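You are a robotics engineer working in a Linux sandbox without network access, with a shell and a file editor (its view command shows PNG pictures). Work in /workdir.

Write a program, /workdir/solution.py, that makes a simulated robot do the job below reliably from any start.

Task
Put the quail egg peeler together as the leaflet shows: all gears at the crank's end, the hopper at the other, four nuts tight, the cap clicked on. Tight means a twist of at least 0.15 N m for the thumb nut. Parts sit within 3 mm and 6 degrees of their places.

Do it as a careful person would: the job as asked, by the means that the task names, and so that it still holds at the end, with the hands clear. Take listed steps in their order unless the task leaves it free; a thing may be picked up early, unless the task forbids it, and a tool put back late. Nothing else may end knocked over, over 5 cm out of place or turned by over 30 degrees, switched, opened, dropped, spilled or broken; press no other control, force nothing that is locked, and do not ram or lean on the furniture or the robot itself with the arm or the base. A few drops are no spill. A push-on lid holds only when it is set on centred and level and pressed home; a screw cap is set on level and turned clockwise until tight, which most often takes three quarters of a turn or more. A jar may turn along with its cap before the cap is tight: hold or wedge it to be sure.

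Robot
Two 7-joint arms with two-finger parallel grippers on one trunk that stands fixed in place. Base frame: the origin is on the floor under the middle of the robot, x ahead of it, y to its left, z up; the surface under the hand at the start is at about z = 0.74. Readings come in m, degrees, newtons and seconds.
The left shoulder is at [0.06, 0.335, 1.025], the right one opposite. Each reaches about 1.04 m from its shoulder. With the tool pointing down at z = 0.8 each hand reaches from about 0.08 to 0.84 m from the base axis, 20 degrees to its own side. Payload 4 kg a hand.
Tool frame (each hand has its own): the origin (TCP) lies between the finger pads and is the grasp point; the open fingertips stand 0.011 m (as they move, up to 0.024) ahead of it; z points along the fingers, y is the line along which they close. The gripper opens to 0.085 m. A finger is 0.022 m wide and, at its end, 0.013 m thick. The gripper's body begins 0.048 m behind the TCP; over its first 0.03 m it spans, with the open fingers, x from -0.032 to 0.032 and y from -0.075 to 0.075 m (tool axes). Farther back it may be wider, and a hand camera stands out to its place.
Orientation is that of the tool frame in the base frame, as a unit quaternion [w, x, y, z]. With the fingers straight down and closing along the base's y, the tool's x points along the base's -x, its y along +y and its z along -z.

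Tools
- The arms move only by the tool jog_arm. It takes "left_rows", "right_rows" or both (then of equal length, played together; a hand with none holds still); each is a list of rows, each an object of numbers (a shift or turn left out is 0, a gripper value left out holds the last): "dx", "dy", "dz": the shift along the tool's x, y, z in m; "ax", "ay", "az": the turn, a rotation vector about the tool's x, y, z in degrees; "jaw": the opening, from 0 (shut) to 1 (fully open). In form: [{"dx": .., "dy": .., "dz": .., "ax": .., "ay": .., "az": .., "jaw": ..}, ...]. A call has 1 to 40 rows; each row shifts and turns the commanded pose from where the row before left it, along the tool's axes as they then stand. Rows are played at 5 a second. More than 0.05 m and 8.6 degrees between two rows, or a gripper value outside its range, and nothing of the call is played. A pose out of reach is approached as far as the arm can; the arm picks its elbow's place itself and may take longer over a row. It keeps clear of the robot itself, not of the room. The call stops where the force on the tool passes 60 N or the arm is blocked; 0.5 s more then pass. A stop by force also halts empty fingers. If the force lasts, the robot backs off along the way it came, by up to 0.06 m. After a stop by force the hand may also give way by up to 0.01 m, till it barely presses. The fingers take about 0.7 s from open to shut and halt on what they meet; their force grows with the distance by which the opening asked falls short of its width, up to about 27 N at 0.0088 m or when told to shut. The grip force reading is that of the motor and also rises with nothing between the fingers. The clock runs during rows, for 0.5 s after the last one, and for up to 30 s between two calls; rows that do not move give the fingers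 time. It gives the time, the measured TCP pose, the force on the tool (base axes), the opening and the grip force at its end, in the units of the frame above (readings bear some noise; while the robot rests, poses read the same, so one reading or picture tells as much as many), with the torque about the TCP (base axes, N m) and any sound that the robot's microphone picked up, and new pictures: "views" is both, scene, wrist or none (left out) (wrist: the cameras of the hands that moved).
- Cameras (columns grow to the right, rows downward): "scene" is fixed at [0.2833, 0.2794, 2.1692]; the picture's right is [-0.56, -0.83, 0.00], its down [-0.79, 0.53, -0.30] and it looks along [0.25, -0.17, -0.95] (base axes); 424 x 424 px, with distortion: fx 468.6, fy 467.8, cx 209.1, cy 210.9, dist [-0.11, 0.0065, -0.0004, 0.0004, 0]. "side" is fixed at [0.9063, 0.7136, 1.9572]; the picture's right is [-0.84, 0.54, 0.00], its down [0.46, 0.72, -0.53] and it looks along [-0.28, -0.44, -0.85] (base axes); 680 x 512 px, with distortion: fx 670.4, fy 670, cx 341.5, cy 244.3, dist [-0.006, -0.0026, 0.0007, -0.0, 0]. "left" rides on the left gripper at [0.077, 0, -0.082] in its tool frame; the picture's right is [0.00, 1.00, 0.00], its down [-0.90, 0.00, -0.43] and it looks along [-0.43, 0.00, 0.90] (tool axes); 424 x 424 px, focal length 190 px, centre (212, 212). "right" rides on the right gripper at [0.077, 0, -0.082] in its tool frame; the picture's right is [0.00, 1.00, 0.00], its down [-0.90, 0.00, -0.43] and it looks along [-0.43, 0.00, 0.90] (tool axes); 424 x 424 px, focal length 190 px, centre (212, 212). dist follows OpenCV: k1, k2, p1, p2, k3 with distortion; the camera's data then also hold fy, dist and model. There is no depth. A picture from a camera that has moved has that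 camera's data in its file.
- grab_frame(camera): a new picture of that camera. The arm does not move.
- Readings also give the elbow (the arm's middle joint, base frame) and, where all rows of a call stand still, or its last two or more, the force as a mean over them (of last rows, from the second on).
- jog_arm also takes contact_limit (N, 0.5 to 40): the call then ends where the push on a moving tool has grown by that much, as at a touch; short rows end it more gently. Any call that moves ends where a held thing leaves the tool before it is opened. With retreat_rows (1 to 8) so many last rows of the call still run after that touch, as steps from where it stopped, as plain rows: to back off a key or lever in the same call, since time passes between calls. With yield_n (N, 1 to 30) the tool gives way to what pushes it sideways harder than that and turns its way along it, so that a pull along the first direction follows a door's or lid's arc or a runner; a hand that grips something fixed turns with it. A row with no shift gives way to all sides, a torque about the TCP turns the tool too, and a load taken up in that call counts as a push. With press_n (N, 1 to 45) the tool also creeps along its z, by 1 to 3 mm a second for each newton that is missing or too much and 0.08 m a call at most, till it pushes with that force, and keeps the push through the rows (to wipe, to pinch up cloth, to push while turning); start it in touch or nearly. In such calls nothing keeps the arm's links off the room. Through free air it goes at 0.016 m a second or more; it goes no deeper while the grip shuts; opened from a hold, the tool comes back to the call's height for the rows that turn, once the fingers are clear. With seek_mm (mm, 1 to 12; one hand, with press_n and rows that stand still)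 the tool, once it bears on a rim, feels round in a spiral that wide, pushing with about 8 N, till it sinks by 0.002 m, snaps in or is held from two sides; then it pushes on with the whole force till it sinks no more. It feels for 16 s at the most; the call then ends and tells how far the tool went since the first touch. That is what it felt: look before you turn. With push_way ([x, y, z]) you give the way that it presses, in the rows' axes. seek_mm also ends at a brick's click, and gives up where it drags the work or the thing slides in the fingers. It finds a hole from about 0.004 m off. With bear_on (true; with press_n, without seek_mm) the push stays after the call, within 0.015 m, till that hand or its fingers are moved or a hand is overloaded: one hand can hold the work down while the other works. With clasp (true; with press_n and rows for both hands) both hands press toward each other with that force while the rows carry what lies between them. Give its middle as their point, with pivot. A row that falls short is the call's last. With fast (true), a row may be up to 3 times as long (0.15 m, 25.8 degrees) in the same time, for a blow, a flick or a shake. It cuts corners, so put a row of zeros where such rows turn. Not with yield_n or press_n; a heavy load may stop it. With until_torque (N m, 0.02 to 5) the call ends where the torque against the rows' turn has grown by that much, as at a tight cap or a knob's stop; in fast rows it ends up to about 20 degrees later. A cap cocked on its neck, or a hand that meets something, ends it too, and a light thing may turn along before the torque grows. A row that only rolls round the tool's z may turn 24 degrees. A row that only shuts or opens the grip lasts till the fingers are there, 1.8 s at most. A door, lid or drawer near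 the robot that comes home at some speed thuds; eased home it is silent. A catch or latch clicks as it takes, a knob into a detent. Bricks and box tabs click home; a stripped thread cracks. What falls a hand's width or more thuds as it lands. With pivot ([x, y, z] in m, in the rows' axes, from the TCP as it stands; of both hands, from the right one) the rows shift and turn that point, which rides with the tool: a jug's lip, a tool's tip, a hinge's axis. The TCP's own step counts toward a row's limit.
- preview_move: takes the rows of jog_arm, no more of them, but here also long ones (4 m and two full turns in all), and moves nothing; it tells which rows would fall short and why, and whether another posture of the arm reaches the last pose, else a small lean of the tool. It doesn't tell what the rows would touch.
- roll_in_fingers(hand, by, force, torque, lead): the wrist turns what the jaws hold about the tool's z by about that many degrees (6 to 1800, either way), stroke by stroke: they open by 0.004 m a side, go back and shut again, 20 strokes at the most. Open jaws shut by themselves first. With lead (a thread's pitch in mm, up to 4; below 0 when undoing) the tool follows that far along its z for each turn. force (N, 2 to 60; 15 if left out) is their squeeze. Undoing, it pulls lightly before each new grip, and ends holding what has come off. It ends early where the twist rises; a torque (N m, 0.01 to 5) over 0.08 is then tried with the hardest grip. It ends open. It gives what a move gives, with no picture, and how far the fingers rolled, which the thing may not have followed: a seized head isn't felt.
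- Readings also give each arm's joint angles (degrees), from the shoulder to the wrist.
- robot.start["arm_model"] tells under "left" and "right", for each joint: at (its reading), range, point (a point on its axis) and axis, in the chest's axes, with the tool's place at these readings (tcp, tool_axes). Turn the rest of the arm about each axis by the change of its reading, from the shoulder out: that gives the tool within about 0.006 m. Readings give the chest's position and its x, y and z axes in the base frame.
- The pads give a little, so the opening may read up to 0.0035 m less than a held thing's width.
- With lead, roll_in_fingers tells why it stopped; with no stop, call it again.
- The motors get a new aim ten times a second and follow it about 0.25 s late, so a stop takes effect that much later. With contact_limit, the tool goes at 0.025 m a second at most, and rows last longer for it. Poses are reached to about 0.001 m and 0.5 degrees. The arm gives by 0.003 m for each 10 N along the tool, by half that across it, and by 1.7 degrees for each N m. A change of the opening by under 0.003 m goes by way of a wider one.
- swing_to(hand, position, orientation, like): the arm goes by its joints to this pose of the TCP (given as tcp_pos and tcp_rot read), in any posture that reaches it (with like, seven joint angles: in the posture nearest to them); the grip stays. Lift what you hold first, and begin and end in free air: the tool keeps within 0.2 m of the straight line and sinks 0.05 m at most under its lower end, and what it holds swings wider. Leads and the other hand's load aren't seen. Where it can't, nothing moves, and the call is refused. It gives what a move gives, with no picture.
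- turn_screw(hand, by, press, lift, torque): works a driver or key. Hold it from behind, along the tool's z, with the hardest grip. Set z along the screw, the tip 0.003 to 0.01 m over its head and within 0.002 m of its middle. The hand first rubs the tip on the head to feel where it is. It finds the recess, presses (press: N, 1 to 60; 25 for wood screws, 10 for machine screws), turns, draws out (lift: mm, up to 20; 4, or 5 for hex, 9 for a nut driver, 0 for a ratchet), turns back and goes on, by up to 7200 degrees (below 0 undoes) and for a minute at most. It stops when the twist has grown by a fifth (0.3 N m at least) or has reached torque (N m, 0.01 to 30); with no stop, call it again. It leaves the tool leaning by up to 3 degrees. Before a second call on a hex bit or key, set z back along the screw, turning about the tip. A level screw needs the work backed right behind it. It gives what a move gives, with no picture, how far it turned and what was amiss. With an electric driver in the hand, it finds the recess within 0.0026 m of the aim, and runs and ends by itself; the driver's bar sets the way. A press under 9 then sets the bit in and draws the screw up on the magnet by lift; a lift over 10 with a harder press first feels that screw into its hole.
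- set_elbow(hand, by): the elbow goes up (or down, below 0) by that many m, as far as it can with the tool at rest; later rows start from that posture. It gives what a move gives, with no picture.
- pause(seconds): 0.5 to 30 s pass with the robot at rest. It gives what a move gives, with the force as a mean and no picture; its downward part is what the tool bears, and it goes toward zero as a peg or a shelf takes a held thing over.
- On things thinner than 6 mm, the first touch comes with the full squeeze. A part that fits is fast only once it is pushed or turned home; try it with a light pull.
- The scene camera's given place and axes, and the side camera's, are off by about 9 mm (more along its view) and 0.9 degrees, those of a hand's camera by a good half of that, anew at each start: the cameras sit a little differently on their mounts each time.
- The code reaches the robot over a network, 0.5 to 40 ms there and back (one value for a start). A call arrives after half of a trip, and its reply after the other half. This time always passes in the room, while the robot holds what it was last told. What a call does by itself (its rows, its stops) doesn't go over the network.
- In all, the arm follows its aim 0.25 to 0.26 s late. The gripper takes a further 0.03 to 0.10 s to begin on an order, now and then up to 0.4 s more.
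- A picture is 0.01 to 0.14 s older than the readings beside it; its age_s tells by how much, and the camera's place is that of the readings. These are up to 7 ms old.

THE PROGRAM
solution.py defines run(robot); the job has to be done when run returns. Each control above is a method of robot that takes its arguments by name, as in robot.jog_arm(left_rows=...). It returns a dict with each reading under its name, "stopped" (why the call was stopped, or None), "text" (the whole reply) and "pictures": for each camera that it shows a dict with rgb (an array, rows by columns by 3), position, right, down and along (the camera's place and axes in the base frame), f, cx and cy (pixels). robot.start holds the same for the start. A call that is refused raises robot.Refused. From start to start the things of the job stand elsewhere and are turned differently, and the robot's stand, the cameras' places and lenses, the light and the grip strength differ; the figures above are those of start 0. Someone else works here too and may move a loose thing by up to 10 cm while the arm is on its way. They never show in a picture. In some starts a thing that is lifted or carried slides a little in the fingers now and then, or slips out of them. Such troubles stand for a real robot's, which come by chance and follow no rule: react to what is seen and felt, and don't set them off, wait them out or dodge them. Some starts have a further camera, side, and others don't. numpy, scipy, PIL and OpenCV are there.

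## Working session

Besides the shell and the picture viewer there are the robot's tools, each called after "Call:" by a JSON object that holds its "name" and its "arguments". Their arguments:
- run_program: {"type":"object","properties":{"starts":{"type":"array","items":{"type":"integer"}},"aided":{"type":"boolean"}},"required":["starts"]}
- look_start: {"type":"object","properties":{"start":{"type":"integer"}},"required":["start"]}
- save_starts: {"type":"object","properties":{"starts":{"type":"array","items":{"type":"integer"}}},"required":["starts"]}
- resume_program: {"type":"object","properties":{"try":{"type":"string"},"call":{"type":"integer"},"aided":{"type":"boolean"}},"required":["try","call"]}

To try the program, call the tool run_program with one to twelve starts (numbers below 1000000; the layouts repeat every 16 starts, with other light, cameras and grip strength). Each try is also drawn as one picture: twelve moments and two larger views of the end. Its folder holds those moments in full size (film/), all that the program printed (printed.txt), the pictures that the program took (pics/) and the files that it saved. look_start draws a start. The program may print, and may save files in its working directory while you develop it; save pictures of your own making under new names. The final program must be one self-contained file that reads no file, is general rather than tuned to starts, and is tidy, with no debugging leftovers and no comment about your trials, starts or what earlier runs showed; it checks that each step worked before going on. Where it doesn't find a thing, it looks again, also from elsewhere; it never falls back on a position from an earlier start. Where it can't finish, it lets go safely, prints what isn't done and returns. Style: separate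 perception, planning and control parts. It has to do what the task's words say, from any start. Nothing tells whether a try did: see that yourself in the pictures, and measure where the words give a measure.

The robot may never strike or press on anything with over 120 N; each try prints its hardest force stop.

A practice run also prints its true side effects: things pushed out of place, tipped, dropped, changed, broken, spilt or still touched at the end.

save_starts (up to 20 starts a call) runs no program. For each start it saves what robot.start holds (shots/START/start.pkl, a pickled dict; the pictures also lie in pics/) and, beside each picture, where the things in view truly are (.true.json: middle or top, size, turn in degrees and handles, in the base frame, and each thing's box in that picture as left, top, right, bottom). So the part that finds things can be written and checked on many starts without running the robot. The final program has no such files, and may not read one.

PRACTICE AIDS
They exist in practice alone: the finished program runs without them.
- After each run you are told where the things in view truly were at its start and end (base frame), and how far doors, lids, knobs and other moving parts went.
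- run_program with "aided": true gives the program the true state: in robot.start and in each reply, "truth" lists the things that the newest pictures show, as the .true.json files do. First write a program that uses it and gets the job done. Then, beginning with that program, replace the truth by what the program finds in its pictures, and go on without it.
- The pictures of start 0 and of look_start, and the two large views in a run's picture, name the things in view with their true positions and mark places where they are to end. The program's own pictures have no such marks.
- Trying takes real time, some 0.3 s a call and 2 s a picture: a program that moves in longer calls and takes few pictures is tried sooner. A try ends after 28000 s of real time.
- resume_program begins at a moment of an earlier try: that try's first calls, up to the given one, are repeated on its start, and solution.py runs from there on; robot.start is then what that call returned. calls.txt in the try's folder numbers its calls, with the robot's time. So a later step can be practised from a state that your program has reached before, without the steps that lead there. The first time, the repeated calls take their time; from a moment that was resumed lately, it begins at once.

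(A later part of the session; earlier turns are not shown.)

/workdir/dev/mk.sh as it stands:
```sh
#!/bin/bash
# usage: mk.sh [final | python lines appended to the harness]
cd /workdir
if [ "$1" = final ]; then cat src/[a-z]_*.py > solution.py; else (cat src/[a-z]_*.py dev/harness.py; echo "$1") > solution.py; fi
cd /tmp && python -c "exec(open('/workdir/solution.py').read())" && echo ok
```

```bash
cd /workdir && cat src/f_planner.py
```

```text
# approach and held are the tool's poses in the part's frame before and after the fingers shut.
Grip = namedtuple('Grip', 'approach held width cost')
Plan = namedtuple('Plan', 'cost hand grip goal')


class Step(namedtuple('Step', 'kind seat entry')):
    """A part's place in the housing, and how far above it the part may first meet something."""

    @property
    def hover(self):
        return self.entry + 0.01


TILTS, ALL_ROUND = (0, -10, 10, -20, 20, -32, 32), range(0, 360, 15)
GRIP_PLAY, RELEASE_PLAY = 0.014, 0.008
CEILING = TABLE + 0.16  # above every part, loose or fitted
NUT_START, NUT_SEAT, NUT_GRIP, NUT_LEAD = 90.0, 84.0, 27.0, 1.0
STUDS = [(STUD_X * sx, STUD_Y * sy) for sx in (1, -1) for sy in (1, -1)]

# The shafts go a little toward the post, so that their gears clear the bar.
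STEPS = ([Step('basket', at(0, 0, FLOOR), 0.038)]
         + [Step('plate', at(STUD_X * way, 0, FLOOR, 90), 0.038) for way in (1, -1)]
         + [Step('roller', at(1.3, 27 * way, 58), 0.02) for way in (1, -1)]
         + [Step('worm', at(1.3, 0, 66), 0.018)]
         + [Step('bar', at(STUD_X * way, 0, 76, 90), 0.022) for way in (1, -1)]
         + [Step('nut', at(x, y, NUT_START), 0.008) for x, y in STUDS]
         + [Step('hood', at(0, 0, RIM), 0.036), Step('hopper', at(RING_X, 0, 100.5), 0.016),
            Step('gear', at(POST_X, 0, POST_FOOT), 0.072), Step('crank', at(POST_X, 0, 108), 0.024),
            Step('cap', at(POST_X, 0, 122), 0.011)])


def grips_at(point, width, depth, closings=(0, 180), cost=0.0, tilts=TILTS, skews=(0,)):
    """Grips from above on a point of a part, with the fingertips depth below it; all in mm.
    They may tilt about the line along which they close, or be skewed across it."""
    point, grips = np.array(point) * MM, []
    for closing, tilt, skew in itertools.product(closings, tilts, skews):
        rot = turn(Z, closing) @ DOWN @ turn(Y, tilt)
        ahead = (depth - 11 * abs(rot[2, 0])) / -rot[2, 2] * MM
        held = Pose(point + rot[:, 2] * (ahead - finger_tip(width * MM)), rot)
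        grips.append(Grip(held.turned(turn(rot[:, 0], skew), point), held, width * MM,
                          cost + (tilt / 15) ** 2 + (skew / 3) ** 2))
    return grips


GRIPS = {
    'housing': [g for x in (-50, -25, 0, 25, 50) for way in SIGNS for g in grips_at((x, 56.5 * way, 42), 9, 14)]
    + [g for y in (-25, 0, 25) for g in grips_at((-108, y, 40), 4, 14, (90, 270), 1)],
    'basket': grips_at((0, 0, 22), 10, 14),
    'plate': [g for x in (0, -27, 27) for g in grips_at((x, 0, 53), 12, 10.5, cost=abs(x) / 7,
                                                         skews=(0, -3, 3, -6, 6, -9, 9, -12, 12))],
    'roller': grips_at((4, 0, 0), 20, 7.5),
    'worm': grips_at((4, 0, 0), 21.5, 5, tilts=(0, -10, 10)),
    'bar': [g for x in (-28, 28, -38, 38) for depth, cost in ((5, 0), (2.5, 6))
            for g in grips_at((x, 0, 4), 18, depth, cost=cost + abs(x) / 20, tilts=TILTS[:5])],
    'nut': grips_at((0, 0, 9), 23.2, 6, ALL_ROUND) + grips_at((0, 0, 11), 23.2, 4.5, ALL_ROUND, 2, TILTS[:5])
    + grips_at((0, 0, 12), 23.2, 2.5, ALL_ROUND, 5, TILTS[:1]),
    'hood': [g for c in ALL_ROUND for g in grips_at((RING_X, 0, 62), 46, 7.5, (c,), 3 * (turn(Z, c)[0, 0]) ** 2)],
    'hopper': grips_at((0, 0, 41.5), 58, 8, ALL_ROUND),
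    'gear': grips_at((0, 0, 41), 20, 10, ALL_ROUND),
    'crank': [g for c in (0, -20, 20) for g in grips_at((0, 0, 9), 21.3, 6, (c, c + 180), abs(c) / 15)]
    + grips_at((0, 0, 12), 21.3, 2.3, ALL_ROUND, 8, TILTS[:3]) + grips_at((52, 0, 26), 17.6, 12, ALL_ROUND, 4),
    'cap': grips_at((0, 0, 9), 18, 6, ALL_ROUND) + grips_at((0, 0, 12), 18, 2.5, ALL_ROUND, 5, TILTS[:1]),
}


def grips_round(point, closing, width, depths=(1, 2.5, 4, 6), length=6):
    """Grips from all sides that close along one line through a point, with the fingertips some depths past it.
    The pads meet the part over a length along its z; all in mm."""
    grips, start = [], unit(np.cross(closing, X + Y + Z))
    for way, pitch, depth, aside in itertools.product(SIGNS, range(0, 360, 6), depths, (0, -3.5, 3.5, -7, 7)):
        along = turn(closing, pitch) @ start
        rot = np.c_[np.cross(closing * way, along), closing * way, along]
        held = Pose(np.array(point) * MM, rot) @ at(x=aside, z=depth - finger_tip(width * MM) / MM)
        shallow = max(8 - depth - abs(along[2]) * length / 2, 0)
        grips.append(Grip(held, held, width * MM, (shallow / 2) ** 2 + (aside / 5) ** 2))
    return grips


# The grips by which a toppled part is turned about the line along which they close.
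RIGHTING_GRIPS = {
    'nut': grips_round((0, 0, 9), Y, 23.2), 'cap': grips_round((0, 0, 8), Y, 18),
    'hopper': grips_round((0, 0, 41.5), Y, 58, (4, 8)) + grips_round((0, 0, 7), Y, 34.2, (4, 8)),
    'gear': grips_round((0, 0, 41), Y, 20), 'crank': grips_round((52, 0, 26), X, 17.6),
    'plate': grips_round((0, 0, 33), Z, 66, (-2, 1, 3), 0)
    + [g for way in SIGNS for g in grips_round((38 * way, 0, 40), Y, 12, (10,))],
}


def variants(kind, pose):
    """The poses that are the same to a part as a given one."""
    yaws = ALL_ROUND if ROUND.get(kind) is Z else (0, 180) if kind in TWO_WAY else (0,)
    return [pose @ at(yaw=yaw) for yaw in yaws]


def clearance(shape, pose, bodies, limit=0.012):
    """The narrowest gap between a shape and some bodies, up to a limit."""
    gap = limit
    for body in bodies:
        other, there = body.shape, body.place().inv() @ pose
        if np.linalg.norm(there(shape.middle) - other.middle) < shape.radius + other.radius + limit:
            gap = min(gap, other.distance(there(shape.cloud), limit), shape.distance(there.inv()(other.cloud), limit))
    return gap


def lowest(shape, pose):
    return pose(shape.points)[:, 2].min()


def headroom(grip, shape, pose):
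    """How far the gripper stays above the ground on which a part stands that it holds."""
    return lowest(gripper_shape(round(grip.width / MM), camera=True), pose @ grip.held) - lowest(shape, pose)


def turning_grips(part, rest):
    """The grips by which a toppled part can be taken up and let go near a rest. Each is given as
    holding the part after it has fallen into that rest."""
    goal, grips = resting(part.kind, rest, 0), []
    holds = [g for g in RIGHTING_GRIPS[part.kind]
             if part.pose.rot[2] @ g.held.rot[:, 2] < -0.45 and headroom(g, part.shape, part.pose) > 0.002]
    for share in (0, 0.5, 1):
        landing = goal @ Pose(rot=turn(np.cross(-part.pose.rot[2], rest), BASINS[part.kind] * share))
        landing = landing.shifted(-Z * lowest(part.shape, landing))
        for grip in holds:
            drop = max(0.0015 - headroom(grip, part.shape, landing), 0)
            tool = landing.shifted(Z * drop) @ grip.held
            if drop < 0.006 and tool.rot[2, 2] < -0.35:
                grips.append(grip._replace(held=goal.inv() @ tool, cost=grip.cost + 2 * share ** 2 + (drop / 0.002) ** 2))
    return grips


def crowding(width, tool, bodies):
    """A cost for how near the gripper comes to the table and to some bodies."""
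    shape = gripper_shape(round(width / MM), camera=True)
    gap = min(clearance(shape, tool, bodies, 0.005), lowest(shape, tool) - TABLE) / MM
    return ((5 - gap) / 2.5) ** 2 if gap > 0.7 else math.inf


class Planner:
    """Chooses hands, grips, ways and spots."""

    def __init__(self, scene, reach):
        self.scene, self.reach = scene, reach
        self.failed = []  # the hands and tool poses of grips that have come to nothing

    def _strain(self, hand, pos, rot, hover):
        """The cost of tool poses that are come to from a height above them."""
        strain, camera, wrist = self.reach[hand].strain, pos + rot @ CAMERA.pos, pos - rot[..., 2] * 0.25
        sides = self.scene.bench[:, 1]
        outside = np.maximum(np.abs(wrist[..., 1] - (sides.min() + sides.max()) / 2) - np.ptp(sides) / 2, 0)
        outside += np.maximum(self.scene.behind(wrist), 0)
        return ((strain(pos, rot) + strain(pos + Z * hover, rot)) / 2 + (1 + rot[..., 2, 2]) * 12
                + (np.maximum(self.scene.behind(camera), 0) / 0.015) ** 2
                + (outside / 0.02) ** 2 * np.clip((CEILING + 0.06 - wrist[..., 2]) / 0.05, 0, 1))

    def _around(self, part):
        """What the fingers must clear at a goal. At the worm's they come to rest on the rollers."""
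        rollers = self.scene.fitted('roller') if part.kind == 'worm' else []
        return self.scene.standing(part, *rollers)

    def transfer(self, part, goals, hover, tools, hands, grips=None):
        """The best hand and grip to take a part to one of some goals, or None.
        hands gives a cost for each hand that may be used."""
        grips, place = grips or GRIPS[part.kind], part.place()
        (pick_pos, pick_rot), (held_pos, held_rot) = (
            (np.array([p.pos for p in poses]), np.array([p.rot for p in poses]))
            for poses in ([place @ g.approach for g in grips], [g.held for g in grips]))
        costs = []
        for hand, extra in hands.items():
            first = extra + np.array([g.cost for g in grips]) + self._strain(hand, pick_pos, pick_rot, 0.008)
            for tool in (tool for other, tool in self.failed if other == hand):
                same = (pick_rot * tool.rot).sum((1, 2)) > 2.9
                first += (np.linalg.norm(pick_pos - tool.pos, axis=1) < 0.02) * (1 + 3 * same)
            rolls_there = self.reach[hand].posture(pick_pos, pick_rot)[2]
            first += np.abs(rolls_there - self.reach[hand].posture(tools[hand].pos, tools[hand].rot)[2]) / 100
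            for goal in goals:
                pos, rot = goal(held_pos), goal.rot @ held_rot
                costs.append(first + self._strain(hand, pos, rot, hover)
                             + np.abs(self.reach[hand].posture(pos, rot)[2] - rolls_there) / 200)
        costs = np.reshape(costs, (len(hands), len(goals), len(grips)))
        at_pick = functools.lru_cache(None)(
            lambda k: crowding(grips[k].width + GRIP_PLAY, place @ grips[k].approach, self.scene.standing()))
        best, budget = Plan(math.inf, None, None, None), 200
        for h, j, k in zip(*np.unravel_index(np.argsort(costs, axis=None), costs.shape)):
            if costs[h, j, k] >= best.cost or budget <= (0 if best.hand else -400):
                break
            cost = costs[h, j, k] + at_pick(k)
            if cost < best.cost:
                budget -= 1
                cost += crowding(grips[k].width + RELEASE_PLAY, goals[j] @ grips[k].held, self._around(part))
                if cost < best.cost:
                    best = Plan(cost, list(hands)[h], grips[k], goals[j])
        return best if best.hand else None

    def delivery(self, part, width, goals, hover, tool):
        """The best of some goals for a part as it lies in the hand, or None."""
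        hand, best = part.parent, (math.inf, None)
        posture = self.reach[hand].posture
        for goal in goals:
            there = goal @ part.pose.inv()
            cost = self._strain(hand, there.pos, there.rot, hover)
            cost += abs(posture(there.pos, there.rot)[2] - posture(tool.pos, tool.rot)[2]) / 60
            if cost < best[0]:
                cost += crowding(width + RELEASE_PLAY, there, self._around(part))
                best = min(best, (cost, goal), key=by_score)
        return best[1]

    def assignment(self, kind, goal_sets, hover, tools, hands):
        """The part and the plan for the first of some places, such that the others can be served too."""
        parts = self.scene.loose(kind)
        plans = [[self.transfer(part, goals, hover, tools, hands) for part in parts] for goals in goal_sets[:len(parts)]]
        order = min(itertools.permutations(range(len(parts)), len(plans)), key=lambda order: sum(
            plans[k][j].cost if plans[k][j] else 100 if k else 1000 for k, j in enumerate(order)))
        return parts[order[0]], plans[0][order[0]]

    def driver(self, point, hands):
        """The hand that can best point down at a place."""
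        def cost(hand):
            tool = self.reach[hand].leaned(self.reach[hand].pose(point, -Z, 0), longest=0.728)
            return hands[hand] + float(self._strain(hand, tool.pos, tool.rot, 0)) + 3 * angle(tool.rot[:, 2], -Z)

        return min(hands, key=cost)

    def viewpoint(self, hand, target, distance, roll, pitch=0):
        """A tool pose, clear of everything, that shows a target in the free part of the picture."""
        reach = self.reach[hand]
        pose = reach.pose(target + Z * 0.2, -Z, roll) @ Pose(rot=turn(Y, -pitch))
        for _ in range(6):
            ray = pose.rot @ CAMERA.rot @ unit([0, -0.3, 1])
            pose = Pose(target - ray * distance - pose.rot @ CAMERA.pos, pose.rot)
            pose = reach.leaned(pose.shifted(Z * max(CEILING - lowest(gripper_shape(85, camera=True), pose), 0)))
        return pose

    def route(self, hand, start, roll, goal, width, load=None):
        """A way to a goal, in three legs: up, across at a safe height, and down."""
        reach, bodies = self.reach[hand], self.scene.standing()
        shapes = [(gripper_shape(round(width / MM), camera=True), Pose())] + ([(load.shape, load.pose)] if load else [])
        floor = CEILING - 0.005 if np.linalg.norm((goal.pos - start.pos)[:2]) > 0.05 else TABLE + 0.02
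        for height in np.arange(0.8, 1.1, 0.012):
            first, last = (reach.leaned(p.shifted(Z * (height - p.pos[2]))) if p.pos[2] < height else p
                           for p in (start, goal))
            across = reach.sweep(first, roll, last)
            checks = [a.toward(b, share) for a, b in zip([first] + across, across) for share in (0, 0.5)] + [last]
            if (all(lowest(s, p @ offset) > floor for p in checks for s, offset in shapes)
                    and all(clearance(s, p @ offset, bodies) >= 0.012 for p in checks for s, offset in shapes)):
                break
        return [first] * (first is not start), across, [goal] * (last is not goal)

    def spots(self, part, near, down=-Z):
        """For each free and level place, those near a point first, the poses in which a part can be put down there."""
        scene, shape, rest = self.scene, part.shape, resting(part.kind, down, TABLE)
        rest = rest.shifted(-rest(shape.middle) * [1, 1, 0])
        others = [b for b in scene.standing(part) if b.kind != 'board']
        outlines = [outline_of((b.shape, b.pose)) for b in scene.boards]

        def placed(pose):
            points = pose(shape.cloud)
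            gaps = [beyond(outline, points) for outline in outlines]
            on_board = any(gap.max() < -0.008 for gap in gaps)
            if beyond(scene.bench, points).max() < -0.008 and (on_board or all(gap.min() > 0.022 for gap in gaps)):
                pose = pose.shifted(Z * BOARD * on_board)
                if clearance(shape, pose, others, 0.035) >= 0.035:
                    return pose
            return None

        grid = np.mgrid[0.3:0.8:0.03, -0.45:0.55:0.03, :1].reshape(3, -1).T
        grid = grid[np.min([r.posture(grid + Z * (TABLE + 0.06), DOWN)[0] for r in self.reach.values()], axis=0) < 0.69]
        for spot in grid[np.argsort(np.linalg.norm((grid - near)[:, :2], axis=1))]:
            if any(placed(Pose(spot, turn(Z, yaw)) @ rest) for yaw in (0, 90)):
                yield list(filter(None, (placed(Pose(spot, turn(Z, yaw)) @ rest) for yaw in ALL_ROUND)))

    def relay(self, part, goals, hover, tools, hands):
        """A plan to put a part down where it can then be taken to one of some goals, or None."""
        for stops in itertools.islice(self.spots(part, (part.pose.pos + goals[0].pos) / 2), 0, 40, 2):
            plan = self.transfer(part, stops, 0.02, tools, hands)
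            if plan and self.transfer(Body(part.kind, plan.goal), goals, hover, tools, dict.fromkeys(self.reach, 0)):
                return plan
        return None

    def righting(self, part, tools, hands):
        """A plan to turn a toppled part so far that it falls into a rest nearer to upright, or None."""
        rank, down = nearest_rest(part)
        start, yaws = part.pose, [180 * (part.kind in TWO_WAY and down.sum() < 0)]
        if ROUND.get(part.kind) is Z:
            yaws = range(0, 180, 30) if tilt_of(part) > 170 else [heading(down)]
        for yaw, rest in itertools.product(yaws, RESTS[part.kind][:max(rank, 1)]):
            part.pose = start @ at(yaw=yaw)
            grips = turning_grips(part, rest)
            spots = itertools.islice(self.spots(part, part.pose.pos, rest), 0, 60 * bool(grips), 4)
            plans = list(filter(None, (self.transfer(part, stops, 0.02, tools, hands, grips) for stops in spots)))
            if plans:
                cost, hand, grip, goal = min(plans, key=by_score)
                return Plan(cost, hand, grip._replace(held=grip.approach), goal @ grip.held @ grip.approach.inv())
        return None

    def burden(self, shifts):
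        """How hard the rest of the job is to reach with the housing slid by each of some shifts."""
        def excess(points, easy, scale):
            return np.array([(np.maximum(r.posture(points, DOWN)[0] - easy, 0) / scale) ** 2 for r in self.reach.values()])

        housing = self.scene.housing.pose
        cost = sum(excess(housing(at(x, y, NUT_START + NUT_GRIP).pos) + shifts, 0.675, 0.015).min(0) for x, y in STUDS)
        for step in STEPS:
            grip = GRIPS[step.kind][0].held.pos
            picks = sum(excess(b.pose([grip]), 0.69, 0.03) for b in self.scene.loose(step.kind)[:1])
            cost += (excess(housing(step.seat(grip) + Z * step.hover) + shifts, 0.69, 0.03) + picks).min(0)
        return cost

    def housing_spot(self):
        """Where to slide the housing to bring its places within reach, or None if it may stay."""
        housing, scene = self.scene.housing, self.scene
        shifts = np.mgrid[-0.2:0.06:0.008, -0.12:0.121:0.008, :1].reshape(3, -1).T
        costs = self.burden(shifts) + np.linalg.norm(shifts, axis=1) / 0.06 + 3
        bench, best = scene.bench, (self.burden(np.zeros((1, 3)))[0], None)
        feet = np.array([at(x, y).pos for x, y in STUDS])
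        limits = [(b, min(0.012, clearance(housing.shape, housing.pose, [b]) - 0.001)) for b in scene.bodies(housing)]
        for k in np.argsort(costs):
            goal = housing.pose.shifted(shifts[k])
            if costs[k] >= best[0]:
                break
            if beyond(bench, goal(feet)).max() > -0.004:
                continue
            way = [housing.pose.toward(goal, t) for t in np.linspace(1, 0, 10)[:-1]]
            if all(clearance(housing.shape, p, [b]) >= limit for p in way for b, limit in limits):
                cost = costs[k] + ((0.04 - clearance(housing.shape, goal, scene.loose(), 0.04)) / 0.012) ** 2
                best = min(best, (cost, goal), key=by_score)
        return best[1]

    def pull(self, goal, tools, hands):
        """A plan to slide the housing, held near the line along which its middle goes."""
        housing = self.scene.housing
        way = unit(housing.pose.rot.T @ (goal.pos - housing.pose.pos))
        grips = [g._replace(cost=g.cost + (np.cross(g.held.pos - X * 0.008, way)[2] / 0.015) ** 2)
                 for g in GRIPS['housing']]
        return self.transfer(housing, [goal], 0, tools, hands, grips)
```

```bash
cd /workdir && cat src/g_control.py
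```

```text
# =============================================================================
# Control
# =============================================================================

HANDS = ('left', 'right')
OPEN = 0.085
STILL = {'dx': 0.0}
MIRROR = {'left': np.ones(7), 'right': np.array([-1, 1, -1, 1, -1, 1, -1])}
STROKE, NUT_OPEN, NUT_PINCH, NUT_TORQUE = 280, 0.033, 0.019, 0.25


def steps(start, poses, length=0.048, degrees=8.4):
    """The rows that lead through some poses."""
    rows = []
    for goal in poses:
        distance, turned = start.gap(goal)
        count, before = max(1, math.ceil(distance / length), math.ceil(turned / degrees)), start
        for k in range(1, count + 1):
            pose = start.toward(goal, k / count)
            change = before.inv() @ pose
            rows.append(dict(zip(('dx', 'dy', 'dz', 'ax', 'ay', 'az'), map(float, [*change.pos, *rotvec(change.rot)]))))
            before = pose
        start = goal
    return rows


def jaw(width):
    return {'jaw': float(np.clip(width / OPEN, 0, 1))}


def rolls(degrees, step=24.0):
    count = max(1, math.ceil(abs(degrees) / step))
    return [{'az': float(degrees) / count}] * count


class Setback(Exception):
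    """A step has gone wrong, and may be tried again."""


class Rig:
    """The robot with its latest readings."""

    def __init__(self, robot):
        self.robot, self.state, self.heard = robot, robot.start, ''
        chest = Pose(self.state['chest position'], np.transpose(self.state['chest axes']))
        self.reach = {hand: Reach(self.state['arm_model'][hand], chest) for hand in HANDS}
        self.mounts = {hand: Pose() for hand in HANDS}

    @property
    def clicked(self):
        return 'snap' in self.heard or 'click' in self.heard

    def tool(self, hand):
        return Pose(self.state[hand + '_tcp_pos'],
                    Rotation.from_quat(np.roll(self.state[hand + '_tcp_rot'], -1)).as_matrix())

    def tools(self):
        return {hand: self.tool(hand) for hand in HANDS}

    def width(self, hand):
        return max(self.state[hand + '_width'], 0.0)

    def joints(self, hand):
        """The joint angles, mirrored for the right arm where its joints turn the other way."""
        return np.array(self.state[hand + '_joint angles']) * MIRROR[hand]

    def look(self, hand):
        picture = self.robot.grab_frame(camera=hand)['pictures'][hand]
        return View(picture, hand, self.tools(), {h: self.width(h) for h in HANDS}, self.mounts)

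    def order(self, control, **arguments):
        """Calls one of the robot's controls. Returns why it stopped, if it did."""
        try:
            self.state = getattr(self.robot, control)(**arguments)
        except self.robot.Refused as refusal:
            raise Setback(f'{control} was refused: {refusal}') from refusal
        self.heard += str(self.state.get('heard', ''))
        return self.state['stopped']


class Mover:
    """Moves one hand at a time while the other one is parked."""

    def __init__(self, rig, planner):
        self.rig, self.planner, self.hand = rig, planner, HANDS[0]
        self.load, self.load_width, self.hold = None, 0.0, None

    @property
    def tool(self):
        return self.rig.tool(self.hand)

    @property
    def reach(self):
        return self.rig.reach[self.hand]

    @property
    def width(self):
        return self.rig.width(self.hand)

    def costs(self):
        """What it costs to use each hand next."""
        return {hand: 0.0 if hand == self.hand else 2.0 for hand in HANDS}

    def play(self, rows, **options):
        """Plays rows and makes sure that the load is still held. Returns why they stopped, if they did."""
        stop = None
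        for first in range(0, len(rows), 40):
            stop = self.rig.order('jog_arm', **{self.hand + '_rows': rows[first:first + 40]}, **options)
            if self.load and 'left the tool' in (stop or ''):
                self.rig.order('jog_arm', **{self.hand + '_rows': [jaw(0)]})
            if self.load and self.width < self.load_width - 0.006:
                raise Setback(f'the {self.load.kind} has left the fingers')
            if stop:
                break
        return stop

    def move(self, *poses, length=0.048, **options):
        return self.play(steps(self.tool, poses, length) + [STILL], **options)

    def grip(self, width):
        self.play([jaw(width)])

    def settle(self, goal, distance):
        """Trims the hand's pose. Tells whether it is at the goal."""
        for _ in range(2):
            off, turned = self.tool.gap(goal)
            if (off < distance and turned < 1) or off > 0.02 or turned > 10:
                break
            self.move(goal)
        off, turned = self.tool.gap(goal)
        return off < distance + 0.003 and turned < 2

    def unwind(self, goal):
        """Swings the arm by its joints into its usual posture, well above the table."""
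        self.move(self.reach.leaned(self.tool.shifted(Z * max(CEILING + 0.13 - self.tool.pos[2], 0))))
        goal = self.reach.leaned(goal.shifted(Z * max(CEILING + 0.13 - goal.pos[2], 0)))
        like = np.array([0, 30, 0, 85, 0, 75, self.reach.posture(goal.pos, goal.rot)[2]]) * MIRROR[self.hand]
        like[0] = heading(goal.pos - self.reach.shoulder)
        self.rig.order('swing_to', hand=self.hand, position=goal.pos.tolist(), like=like.tolist(),
                       orientation=np.roll(Rotation.from_matrix(goal.rot).as_quat(), 1).tolist())

    def travel(self, goal, width=None):
        """Goes to a pose by a free way, and sets the fingers' opening on the way."""
        for attempt in range(3):
            if attempt == 2 or self.rig.joints(self.hand)[1] < 0:
                self.unwind(goal)
            up, across, down = self.planner.route(self.hand, self.tool, self.rig.joints(self.hand)[6], goal,
                                                  max(self.width, width or 0), self.load)
            middle = steps(up[-1] if up else self.tool, across)
            middle[0].update(jaw(width) if width else {})
            legs = [steps(self.tool, up, 0.035), middle, steps(across[-1], down, 0.025)]
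            stop = self.play([row for leg in legs if leg for row in leg + [STILL]] + [STILL])
            if stop:
                raise Setback(f'the arm was stopped on its way ({stop})')
            if self.settle(goal, 0.006):
                return
        raise Setback('the arm does not reach its goal')

    def park(self):
        side = 1 if self.hand == 'left' else -1
        roll = math.copysign(60, self.rig.joints(self.hand)[6])
        self.travel(self.reach.pose(np.array([0.34, 0.53 * side, CEILING + 0.13]), -Z, roll))

    def use(self, hand):
        if hand != self.hand:
            self.park()
            self.hand = hand

    def feel(self, goal, force, length=0.004):
        """Goes gently toward a pose. Tells whether something was felt on the way."""
        return bool(self.move(goal, length=length, contact_limit=force))

    def seek(self):
        """Presses the load down and feels round for the opening on whose rim it stands."""
        self.play([STILL] * 2, press_n=8, seek_mm=3, push_way=(-self.tool.rot[2]).tolist())

    def click(self):
        """Presses the load down, harder and harder. Tells whether it was heard to take."""
        depth = 0.0
        while depth < 0.011 and not self.rig.clicked:
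            self.move(self.tool.shifted(-Z * 0.003), length=0.001)
            depth += 0.003
        self.move(self.tool.shifted(Z * (depth - 0.002)), length=0.002)
        return self.rig.clicked

    def release(self, play=RELEASE_PLAY):
        """Lets go, and backs off to where the camera sees what was held."""
        width, self.load = self.width + play, None
        self.grip(width)
        self.back_off()

    def back_off(self):
        clear = self.tool.shifted(Z * 0.03)
        back = self.reach.leaned(clear @ at(z=-40))
        self.play(steps(self.tool, [clear], 0.015) + steps(clear, [back], 0.025) + [STILL] * 2)

    def over(self, nut):
        """The pose, as upright as the arm's reach allows, from which the fingers turn a nut at a place."""
        upright = Pose(nut + Z * NUT_GRIP * MM, align(self.tool.rot[:, 2], -Z) @ self.tool.rot)
        return self.reach.leaned(upright, nut + Z * 0.009, longest=0.729)

    def stroke(self, nut, degrees):
        """Takes a nut from above, so lightly that the fingers slip when it bears, and turns it."""
        back = -math.copysign(STROKE / 2 + 10, degrees) - self.rig.joints(self.hand)[6]
        rows = steps(self.tool, [self.over(nut)]) + rolls(back) + [STILL, jaw(NUT_PINCH)]
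        self.play(rows + rolls(degrees) + [STILL, jaw(NUT_OPEN)])

    def tighten(self, nut):
        """Rolls a nut in the fingers. Tells whether the twist has risen to the torque asked for."""
        back = -60 - self.rig.joints(self.hand)[6]
        self.play(steps(self.tool, [self.over(nut)]) + rolls(back) + [STILL])
        stop = self.rig.order('roll_in_fingers', hand=self.hand, by=360, force=30, torque=NUT_TORQUE, lead=NUT_LEAD)
        return 'torque asked' in (stop or '')
```

```bash
cd /workdir && head -270 src/h_job.py
```

```text
# =============================================================================
# The job
# =============================================================================

# How far a body may shift (mm) and turn (degrees) in a fit: at first, and if that does not convince.
STANDING, STANDING_WIDE = (3, 3, 0.3, 0.05, 0.05, 2), (8, 8, 0.3, 0.05, 0.05, 6)
HELD, HELD_WIDE = (1.5, 0.3, 1, 0.2, 0.7, 0.3), (3, 0.4, 2.5, 1, 5, 3)
FITTED, FITTED_WIDE = (1, 1, 0.6, 0.5, 0.5, 0.5), (4, 4, 4, 4, 4, 4)
LEANING, LEANING_WIDE = (2, 2, 2, 4, 4, 4), (4, 4, 4, 10, 10, 10)
# The moves that lead to the poses from which a fit begins anew.
SLIDES = ([at(x, 0, z) for x, z in ((7, 0), (-7, 0), (0, 8), (0, 15))]
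          + [Pose(rot=turn(Y, t * way)) for t in (12, 26, 45) for way in SIGNS])
NUDGES = [at(x, y) for x, y in ((12, 0), (-12, 0), (0, 12), (0, -12))]
TILTINGS = [Pose(rot=turn(turn(Z, 360 * k / count) @ X, tilt)) for tilt, count in ((25, 6), (50, 10)) for k in range(count)]
# The parts that go on a pin or into a ring, how far above their seats some parts are when they are
# first felt, and how loosely some lie till they are held down.
BORED = ('nut', 'hopper', 'gear', 'crank', 'cap')
STOPS_SHORT = {'worm': 0.008, 'cap': 0.0065}
LOOSE_FITS = {'bar': (0.004, 14), 'crank': (0.0035, 8), 'cap': (0.004, 14)}
# The kinds of parts, the plainest to see first.
KINDS = ('basket', 'roller', 'hood', 'plate', 'worm', 'bar', 'hopper', 'gear', 'crank', 'nut', 'cap')
SMALL, RACKED = ('nut', 'cap'), ('plate', 'roller', 'worm', 'bar')
# The rolls and pitches of a hand that show a place from three sides.
THREE_SIDES = (-120, 15), (0, -10), (120, 15)


class Observer:
    """Takes the hand cameras around and keeps the scene up to date."""

    def __init__(self, scene, planner, mover):
        self.scene, self.planner, self.mover = scene, planner, mover
        self.surveys = 0

    def look(self):
        return self.mover.rig.look(self.mover.hand)

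    def inspect(self, hand, target, distance, stances=((-90, 0), (90, 0))):
        """Views of a target, from some rolls and pitches of a hand."""
        self.mover.use(hand)
        roll, views = self.mover.rig.joints(hand)[6], []
        for stance in stances if abs(stances[0][0] - roll) <= abs(stances[-1][0] - roll) else stances[::-1]:
            self.mover.travel(self.planner.viewpoint(hand, np.array(target), distance, *stance),
                              None if self.mover.load else OPEN)
            views.append(self.look())
        return views

    def overview(self, distance, side):
        """Views of all that lies within the arms' reach."""
        spots = (('left', 0.4, side), ('left', 0.1, side), ('right', 0.0, -side), ('right', -0.28, -side))
        return [view for hand, y, way in spots
                for view in self.inspect(hand, (0.6, y, TABLE), distance, ((90 * way, 0),))]

    def calibrate(self, hand):
        """Finds how a hand's camera sits on its mount, from views all round the housing."""
        housing = self.scene.housing
        views = self.inspect(hand, housing.pose.pos + Z * 0.04, 0.25, ((-125, 22), (-45, -15), (45, -15), (125, 22)))
        if fit_mount(views, housing) < 0.62:
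            self.mover.rig.mounts[hand] = Pose()
            raise Setback('the pictures of the housing do not agree')
        return views

    def lacks(self, kind):
        """How many parts of a kind have yet to be found."""
        return sum(step.kind == kind for step in STEPS) - sum(part.kind == kind for part in self.scene.parts)

    def survey(self):
        """Finds the boards and the loose parts, and at first the housing; each time from other places."""
        scene, count, fresh = self.scene, self.surveys, not self.scene.boards
        self.surveys += 1
        wide, close, around = self.overview(0.37 + 0.03 * (count % 3), (-1) ** count), [], []
        if fresh:
            found = search(wide, 'housing', lambda spots: np.abs(spots[:, 0] - 0.6) < 0.35, ())
            if not found or found[0][0] < POSSIBLE:
                raise Setback('the housing is not seen')
            scene.housing = found[0][1]
        else:
            self.watch_housing(wide)
        boards = sorted(find_boards(wide), key=lambda b: b.pose.pos[1])
        if len(boards) < 2:
            raise Setback('the boards with the parts are not seen')
        for hand, board in zip(HANDS[::-1], boards):
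            around += self.calibrate(hand) if fresh else []
            close += self.inspect(hand, board.pose.pos - X * 0.03, 0.29)
        scene.boards = boards
        scene.parts = [p for p in scene.parts if p.parent or clearance(p.shape, p.pose, [scene.housing]) < 0.001]
        scene.mark_bench()
        doubts = self.spot_parts(wide, close, around)
        for kind in filter(self.lacks, KINDS):
            self.follow_up(kind, doubts[kind] + self.sightings(close, kind, 0.05))
        scene.mark_bench()
        scene.mark_rails()

    def spot_parts(self, wide, close, around):
        """Enters the upright parts that are surely seen. Returns, for each kind, the doubtful sightings."""
        scene, views, doubts, known = self.scene, wide + close, {}, len(self.scene.parts)
        for kind in filter(self.lacks, KINDS):
            scanned = views + around if kind in SMALL else views if kind == 'bar' else wide
            found = search(scanned, kind, scene.near_bench(0.05), scene.bodies(), self.lacks(kind),
                           witnesses=[v for v in views if v not in scanned])
            sure = [part for rating, part in found[:self.lacks(kind)] if rating > (PLAIN if kind in SMALL else SURE)]
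            doubts[kind] = found[len(sure):]
            scene.parts += sure
        for board in scene.boards:
            fit(views, [board], [(5, 5, 0.01, 0.01, 0.01, 2)], scene.bodies())
        for part in scene.parts[known:]:
            self.refine(views, part)
        return doubts

    def refine(self, views, body):
        """Fits a loose body; a small one may lean on a board's edge. Returns its likeness."""
        others, slack = self.scene.bodies(body), STANDING if is_level(body) else LEANING
        if body.kind in SMALL and abs(self.scene.off_boards(body.pose.pos)) < 0.02:
            refit(views, body, others, slack, LEANING_WIDE, NUDGES + TILTINGS)
        else:
            refit(views, body, others, slack, STANDING_WIDE if is_level(body) else LEANING_WIDE, NUDGES)
        if body.kind == 'nut' and abs(body.pose.rot[2, 2]) > 0.85:
            settle_side(views, body, others)
        level(views, body, self.scene)
        return likeness(views, body, others)

    def sightings(self, views, kind, margin):
        """What some views may show of further parts of a kind, upright or toppled, each with its merit."""
        return [found for down in RESTS.get(kind, [-Z])
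                for found in search(views, kind, self.scene.near_bench(margin), self.scene.bodies(), down=down)[:2]
                if found[0] > POSSIBLE]

    def follow_up(self, kind, sightings):
        """Takes a closer look at the likeliest sightings, till no part of a kind is lacking."""
        visited = []
        for rating, part in sorted(sightings, key=by_score, reverse=True):
            new = all(np.linalg.norm(part.pose.pos - spot) > 0.02 for spot in visited)
            if rating > POSSIBLE and new and self.lacks(kind) and len(visited) < 6:
                visited.append(part.pose.pos)
                self.make_out(kind, part.pose(part.shape.middle))

    def make_out(self, kind, spot):
        """Looks round a spot from three sides, and enters the part of a kind that lies there. Tells whether one does."""
        others = self.scene.bodies()
        for _ in range(2):
            target = np.array([*spot[:2], TABLE])
            views = self.inspect(self.planner.driver(target + Z * 0.15, self.mover.costs()), target,
                                 0.21 + SHAPES[kind].radius / 2, THREE_SIDES)
            parts = [part for _, part in self.sightings(views, kind, 0.15)]
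            for part in parts:
                self.refine(views, part)
            rating, part = max(((merit(views, p, others), p) for p in parts), key=by_score, default=(0, None))
            if rating < CONVINCING:
                return False
            spot = part.pose(part.shape.middle)
            if np.linalg.norm((spot - target)[:2]) < 0.06:
                break
        if rating < 0.6 or sum(likeness([view], part, others) > POSSIBLE for view in views) < 2:
            return False
        self.scene.parts.append(part)
        return True

    def comb(self, kind):
        """Looks all over the bench for a part of a kind."""
        middles = [b.pose.pos for b in [self.scene.housing] + self.scene.boards]
        if not any(self.make_out(kind, middle + X * x) for x in (-0.12, 0.04) for middle in middles):
            raise Setback(f'no {kind} is seen')

    def watch_housing(self, views):
        """Fits the housing to views of one hand. If they leave doubt, the hand goes to look for it
        from farther off. Tells whether the hand could stay where it was."""
        housing, others = self.scene.housing, self.scene.bodies(self.scene.housing)
        before = housing.pose
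        fit(views, [housing], [STANDING], others)
        share, count = support(views, housing, others)
        if share > 0.62 and count > 30:
            return True
        housing.pose = before
        for distance in (0.29, 0.36):
            views = self.inspect(self.mover.hand, before.pos + Z * 0.04, distance)
            if refit(views, housing, others, STANDING) > 0.6 or chase(views, housing, others) > CONVINCING:
                return False
            housing.pose = before
        raise Setback('the housing is not seen')

    def watch_load(self, views):
        """Fits the held part, beginning where it was last known to lie in the fingers. Returns its likeness."""
        mover, part = self.mover, self.mover.load
        others, part.pose = self.scene.bodies(part), mover.hold
        margin = 0.04 + 3 / max(support(views, part, others)[1], 15)  # few samples are easily fitted to anything
        rating = refit(views, part, others, HELD, HELD_WIDE, SLIDES, margin, least=0.62)
        if not alike(part.kind, part.pose, mover.hold, 0.0015, 1.5):
            mover.hold = part.pose
        return rating

    def sits(self, part, seat, distance, degrees):
        """Whether a fitted part is seen in its seat; in doubt it is looked at from two more sides."""
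        views, others = [self.look()], self.scene.bodies(part)
        for again in (False, True):
            if again:
                views = self.inspect(self.mover.hand, part.place()(part.shape.middle), 0.18)
            self.watch_housing(views)
            rating = refit(views, part, others, FITTED, FITTED_WIDE, margin=0.12)
            if rating > CONVINCING and alike(part.kind, part.pose, seat, distance, degrees):
                return True
        return False

    def nut_height(self, nut):
        """How high a nut stands on its stud, in mm."""
        views = [self.look()]
        self.watch_housing(views)
        nut.pose = Pose((*min((at(x, y).pos[:2] for x, y in STUDS), key=lambda p: np.linalg.norm(p - nut.pose.pos[:2])),
                         nut.pose.pos[2]))
        slack = (0.3, 0.3, 3, 0.01, 0.01, 0.01)
        if refit(views, nut, self.scene.bodies(nut), slack, slack, [at(z=-3), at(z=3)]) < 0.4:
            raise Setback('the nut is not seen on its stud')
        return nut.pose.pos[2] / MM


class Job:
    """The leaflet's steps, each tried till it is seen to have worked."""

    def __init__(self, robot):
        self.rig, self.scene = Rig(robot), Scene()
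        self.planner = Planner(self.scene, self.rig.reach)
        self.mover = Mover(self.rig, self.planner)
        self.observer = Observer(self.scene, self.planner, self.mover)
        self.done, self.doubts, self.origin = {}, [], None
        self.lost, self.stale = None, False  # a part to look for with the place to look, and whether things have moved

    def tasks(self):
        """Each task's name, its method and that method's arguments."""
        tasks = [('finding the parts', self.begin, ()), ('bringing the housing within reach', self.slide_housing, ())]
        nuts = [k for k, step in enumerate(STEPS) if step.kind == 'nut']
        for k, step in enumerate(STEPS):
            tasks.append((f'fitting the {step.kind}', self.install, (k,)))
            if k in nuts[::2]:
                tasks.append(('running a nut down', self.run_down, (k,)))
            if k in nuts[1::2]:
                tasks += [('tightening a nut', self.tighten, (j,)) for j in (k, k - 1, k)]
        return tasks + [('checking the peeler', self.review, ())]

    def run(self):
        tasks = self.tasks()
        for index, (name, method, arguments) in enumerate(tasks):
            if not self.persist(name, method, arguments):
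                print('Not done:', ', '.join(dict.fromkeys(task[0] for task in tasks[index:])))
                break
        else:
            print('Not seen in place: ' + ', '.join(self.doubts) if self.doubts else 'The peeler is put together.')
        self.finish()

    def persist(self, name, method, arguments):
        for _ in range(8):
            try:
                method(*arguments)
                return True
            except Setback as setback:
                print(f'While {name}: {setback}.')
                self.recover()
        return False

    def recover(self):
        """Brings the scene and the hand into a state from which a task can begin anew."""
        mover, part = self.mover, self.mover.load
        if part and mover.width < mover.load_width - 0.006:
            mover.load = None
            self.forget(part, mover.tool.pos)

    def forget(self, part, near):
        self.scene.parts.remove(part)
        self.lost = part.kind, near

    def finish(self):
```

```bash
cd /workdir && tail -n +271 src/h_job.py
```

```text
        """Puts down what is still held and takes the hands away."""
        for action in (self.put_down, self.mover.park):
            try:
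                action()
            except Setback as setback:
                print(f'While clearing the hands: {setback}.')

    def begin(self):
        self.mover.hand = 'right'
        self.mover.use('left')
        self.observer.survey()

    def grasp(self, body, plan):
        """Looks at a body from just above its grip and, if the plan still holds, brings the fingers round it."""
        mover, grip, before = self.mover, plan.grip, body.pose @ plan.grip.approach
        mover.use(plan.hand)
        mover.travel(mover.reach.leaned(before @ at(z=-65), before.pos), grip.width + GRIP_PLAY)
        views = [self.observer.look()]
        if body is self.scene.housing:
            if not self.observer.watch_housing(views):
                return False
        elif self.observer.refine(views, body) < CONVINCING:
            self.scene.parts.remove(body)
            raise Setback(f'the {body.kind} is not where it was')
        goal = body.pose @ grip.approach
        shift, turned = goal.gap(before)
        if shift > 0.008 or turned > 5:
            self.stale |= shift > 0.008 and body.kind in RACKED
            return False
        near = goal @ at(z=-25)
        mover.move(near, length=0.02)
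        mover.settle(near, 0.0015)
        if mover.feel(goal, 5) and mover.tool.gap(goal)[0] > 0.003:
            mover.back_off()
            raise Setback(f'the fingers met something before they were round the {body.kind}')
        return True

    def slide_housing(self):
        mover, housing = self.mover, self.scene.housing
        for _ in range(4):
            goal = self.planner.housing_spot()
            plan = goal and self.planner.pull(goal, self.rig.tools(), mover.costs())
            if not plan:
                return
            if self.grasp(housing, plan):
                break
        else:
            raise Setback('the housing is not where it was')
        mover.grip(0)
        hold, end = mover.tool.inv() @ housing.pose, mover.tool.shifted((goal.pos - housing.pose.pos) * [1, 1, 0])
        mover.move(end, length=0.008)
        mover.move(end.shifted((end.pos - mover.tool.pos) * [0.6, 0.6, 0]), length=0.008)  # the arm gives under the drag
        slid = mover.tool @ hold
        housing.pose = Pose((*slid.pos[:2], housing.pose.pos[2]), turn(Z, heading(slid.rot[:, 0])))
        mover.release(GRIP_PLAY)
        self.observer.watch_housing(self.observer.inspect(mover.hand, housing.pose.pos + Z * 0.04, 0.25))

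    def pick(self, part, plan):
        """Takes up a part. Tells whether it was where the plan has it."""
        mover, grip = self.mover, plan.grip
        try:
            if not self.grasp(part, plan):
                return False
        except Setback:
            self.planner.failed.append((plan.hand, part.pose @ grip.approach))
            self.stale = True
            raise
        skew = part.pose @ grip.approach @ (part.pose @ grip.held).inv()
        mover.grip(0)
        if abs(mover.width - grip.width) > 0.004:
            mover.grip(grip.width + GRIP_PLAY)
            mover.back_off()
            self.forget(part, part.pose.pos)
            raise Setback(f'the fingers did not close on the {part.kind} as planned')
        self.origin = part.pose if clearance(part.shape, part.pose, [self.scene.housing]) > 0.01 else None
        part.pose = skew @ part.pose
        part.attach(mover.hand, self.rig.tools())
        middle = grip.held.inv()(part.shape.middle)
        part.pose = part.pose.shifted(Y * (middle - part.pose(part.shape.middle))[1])
        mover.load, mover.load_width, mover.hold = part, grip.width, part.pose
        mover.move(mover.tool.shifted(Z * 0.03), length=0.008)
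        return True

    def put_down(self, goal=None):
        """Sets the held part down: at a goal, or else upright on a free spot or where it was taken."""
        mover, part = self.mover, self.mover.load
        if not part:
            return
        spots = itertools.islice(self.planner.spots(part, mover.tool.pos), 30)
        for options in itertools.chain([[goal]] if goal else [], spots, [[self.origin]] if self.origin else []):
            for lift in np.outer((0, 0.003, 0.007), Z):  # fingertips that reach below the part meet the ground first
                pose = self.planner.delivery(part, mover.width, [o.shifted(lift) for o in options], 0.02, mover.tool)
                if pose:
                    mover.travel((pose @ part.pose.inv()).shifted(Z * 0.02))
                    mover.feel(mover.tool.shifted(-Z * 0.024), 3, length=0.002)
                    part.parent, part.pose = None, pose.shifted(-lift)
                    mover.release()
                    return
        raise Setback(f'there is no place to put the {part.kind} down')

    def seat(self, step):
        """A step's place in the housing; the hopper's goes with the hood."""
        if step.kind == 'hopper':
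            return self.scene.fitted('hood')[0].pose @ at(z=-RIM) @ step.seat
        return step.seat

    def goals(self, step):
        return variants(step.kind, self.scene.housing.pose @ self.seat(step))

    def catch_up(self, kind):
        """Looks for what has been lost or moved, and makes sure that a loose part of a kind is known."""
        lost, self.lost = self.lost, None
        if (lost and not self.observer.make_out(*lost)) or self.stale:
            self.observer.survey()
            self.stale = False
        if not self.scene.loose(kind):
            self.observer.comb(kind)

    def fetch(self, k):
        """Takes up a part for a step; by way of the table if it has toppled or if no grip suits both ends."""
        step, mover, planner = STEPS[k], self.mover, self.planner
        for _ in range(8):
            self.catch_up(step.kind)
            goal_sets = [self.goals(s) for s in STEPS[k:] if s.kind == step.kind]
            tools, hands = self.rig.tools(), mover.costs()
            part, plan = planner.assignment(step.kind, goal_sets, step.hover, tools, hands)
            detour = None
            if part.kind in RESTS and tilt_of(part) > (40 if plan else 10):
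                detour = planner.righting(part, tools, hands)
            if not plan and not detour:
                detour = planner.relay(part, goal_sets[0], step.hover, tools, hands)
            if not plan and not detour:
                break
            if self.pick(part, detour or plan):
                if not detour:
                    return
                self.put_down(detour.goal)
                self.forget(part, part.pose(part.shape.middle))
        self.stale = True
        raise Setback(f'there is no way to take the {step.kind} to its place')

    def aim(self, step):
        """The tool's pose that puts the held part in its seat."""
        mover = self.mover
        goal = self.planner.delivery(mover.load, mover.width, self.goals(step), step.hover, mover.tool)
        if goal is None:
            self.put_down()
            raise Setback(f'the {step.kind} cannot be fitted as it lies in the fingers')
        return goal @ mover.load.pose.inv()

    def line_up(self, step, heights):
        """Holds the part at some heights over its seat and looks each time. Returns the aim."""
        mover, observer, views = self.mover, self.observer, []
        for height in heights:
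            goal = mover.reach.leaned(self.aim(step).shifted(Z * height), longest=0.731)
            if views:
                mover.move(goal, length=0.02)
                mover.settle(goal, 0.002)
            else:
                mover.travel(goal)
            views.append(observer.look())
            if observer.watch_load(views[-1:]) < POSSIBLE:
                self.put_down()
                raise Setback(f'the {step.kind} is not made out in the fingers')
            if not observer.watch_housing(views):
                return self.aim(step)
        for hood in self.scene.fitted('hood') if step.kind == 'hopper' else ():
            refit(views, hood, self.scene.bodies(hood), (1.5, 1, 0.1, 0.05, 0.05, 0.5))
        return self.aim(step)

    def lower(self, step, goal, height, seek):
        """Lowers the held part from a height over its seat. Tells whether it has gone in."""
        mover, enough = self.mover, goal.pos[2] + STOPS_SHORT.get(step.kind, 0.0025)
        for gap in (0.009, 0.0055, 0.0025):  # each stage makes good what the joints' friction left of the last
            mover.move(goal.shifted(Z * (height + gap)), length=0.005)
        self.rig.heard = ''
        mover.feel(goal.shifted(-Z * 0.003), 3, length=0.0015)
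        if enough < mover.tool.pos[2] < goal.pos[2] + step.entry - 0.005 and not self.rig.clicked:
            mover.feel(goal.shifted(-Z * 0.003), 6.5, length=0.0015)
        if seek and mover.tool.pos[2] > enough and not self.rig.clicked:
            mover.seek()
        deep = mover.tool.pos[2] < enough
        return (self.rig.clicked or (deep and mover.click())) if step.kind == 'cap' else deep

    def insert(self, step):
        """Brings the held part into its seat; where it meets a rim, it is lifted and tried a little aside.
        Feeling round comes last for a long part, which it may turn in the fingers."""
        mover, tries = self.mover, 2 if step.kind in BORED else 4
        high = CEILING - lowest(mover.load.shape, self.scene.housing.pose @ step.seat)
        for first in range(0, 3 * tries, tries):
            aim, height = self.line_up(step, (step.hover,) if first else (high, step.hover)), step.entry
            if mover.tool.gap(aim.shifted(Z * step.hover))[0] > 0.01:
                mover.travel(aim.shifted(Z * step.hover))
            for k in range(first, first + tries):
                aside = turn(Z, 137.5 * k) @ X * 0.6 * MM * math.sqrt(k) * (k > first)
                last = k == first + tries - 1
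                if self.lower(step, aim.shifted(aside), height, last or step.kind in BORED):
                    return
                height = min(mover.tool.pos[2] - aim.pos[2], step.entry + 0.004)
                mover.move(mover.tool.shifted(Z * 0.004), length=0.004)
            mover.move(mover.tool.shifted(Z * (aim.pos[2] + step.hover - mover.tool.pos[2])), length=0.01)
        self.put_down()
        raise Setback(f'the {step.kind} does not go into its place')

    def install(self, k):
        step, mover, housing = STEPS[k], self.mover, self.scene.housing
        if not mover.load:
            self.fetch(k)
        part = mover.load
        self.insert(step)
        held = housing.pose.inv() @ part.place(self.rig.tools())
        seat = min(variants(step.kind, self.seat(step)), key=lambda v: v.gap(held)[1])
        part.parent, part.pose = housing, Pose((*held.pos[:2], seat.pos[2]), seat.rot)
        mover.release(0.005 if step.kind == 'worm' else RELEASE_PLAY)
        if not self.observer.sits(part, seat, *LOOSE_FITS.get(step.kind, (0.0028, 5))):
            part.parent, part.pose = None, part.place()
            raise Setback(f'the {step.kind} does not sit in its place')
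        self.done[k] = part

    def come_to_nut(self, nut):
        """Brings open fingers round a nut on its stud, the tool along the stud."""
        mover = self.mover
        centre = nut.place().pos + Z * NUT_GRIP * MM
        mover.use(self.planner.driver(centre, mover.costs()))
        if np.linalg.norm(mover.tool.pos - centre) > 0.005:
            above = mover.reach.pose(centre + Z * 0.035, -Z, np.clip(self.rig.joints(mover.hand)[6], -120, 120))
            mover.travel(mover.reach.leaned(above, longest=0.729), NUT_OPEN)
            self.observer.nut_height(nut)
            goal = mover.over(nut.place().pos)
            if mover.tool.gap(goal.shifted(Z * 0.035))[0] > 0.02:
                raise Setback('the housing is not where it was')
            mover.feel(goal, 6)

    def spin(self, nut, height):
        """Turns a nut down to a height in mm. Returns the height that is then seen."""
        while nut.pose.pos[2] / MM > height + 0.1:
            degrees = min((nut.pose.pos[2] / MM - height) / NUT_LEAD * 360, STROKE)
            self.mover.stroke(nut.place().pos, degrees)
            nut.pose = nut.pose.shifted(-Z * MM * NUT_LEAD * degrees / 360)
        return self.observer.nut_height(nut)

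    def run_down(self, k):
        """Leaves the first nut of a bar just clear of it, since one tight nut alone would tip the bar."""
        self.come_to_nut(self.done[k])
        if self.spin(self.done[k], NUT_SEAT + 1.5) > NUT_SEAT + 2.6:
            raise Setback('the nut has not gone down')

    def tighten(self, k):
        nut = self.done[k]
        self.come_to_nut(nut)
        if nut.pose.pos[2] / MM > NUT_SEAT + 0.9 and self.spin(nut, NUT_SEAT) > NUT_SEAT + 1.5:
            raise Setback('the nut has not gone down')
        if not any(self.mover.tighten(nut.place().pos) for _ in range(3)):
            raise Setback('the nut does not come tight')
        if abs(self.observer.nut_height(nut) - NUT_SEAT) > 1.8:
            raise Setback('the nut has come tight at the wrong height')

    def review(self):
        """Looks at the finished peeler from three sides."""
        mover, housing = self.mover, self.scene.housing
        views = self.observer.inspect(mover.hand, housing.pose.pos + Z * 0.08, 0.22, ((-110, 10), (0, -10), (110, 10)))
        self.observer.watch_housing(views)
        for k, part in self.done.items():
            if STEPS[k].kind in ('bar', 'nut', 'hood', 'hopper', 'gear', 'crank', 'cap'):
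                rating = refit(views, part, self.scene.bodies(part), FITTED, FITTED_WIDE)
                seat = STEPS[k].seat.shifted(Z * MM * (NUT_SEAT - NUT_START) * (part.kind == 'nut'))
                if rating < POSSIBLE or not alike(part.kind, part.pose, seat, 0.003, 6):
                    self.doubts.append(part.kind)


def run(robot):
    Job(robot).run()
```

```bash
cd /workdir && dev/mk.sh && cp -r src dev/src_024
```

```text
ok
```

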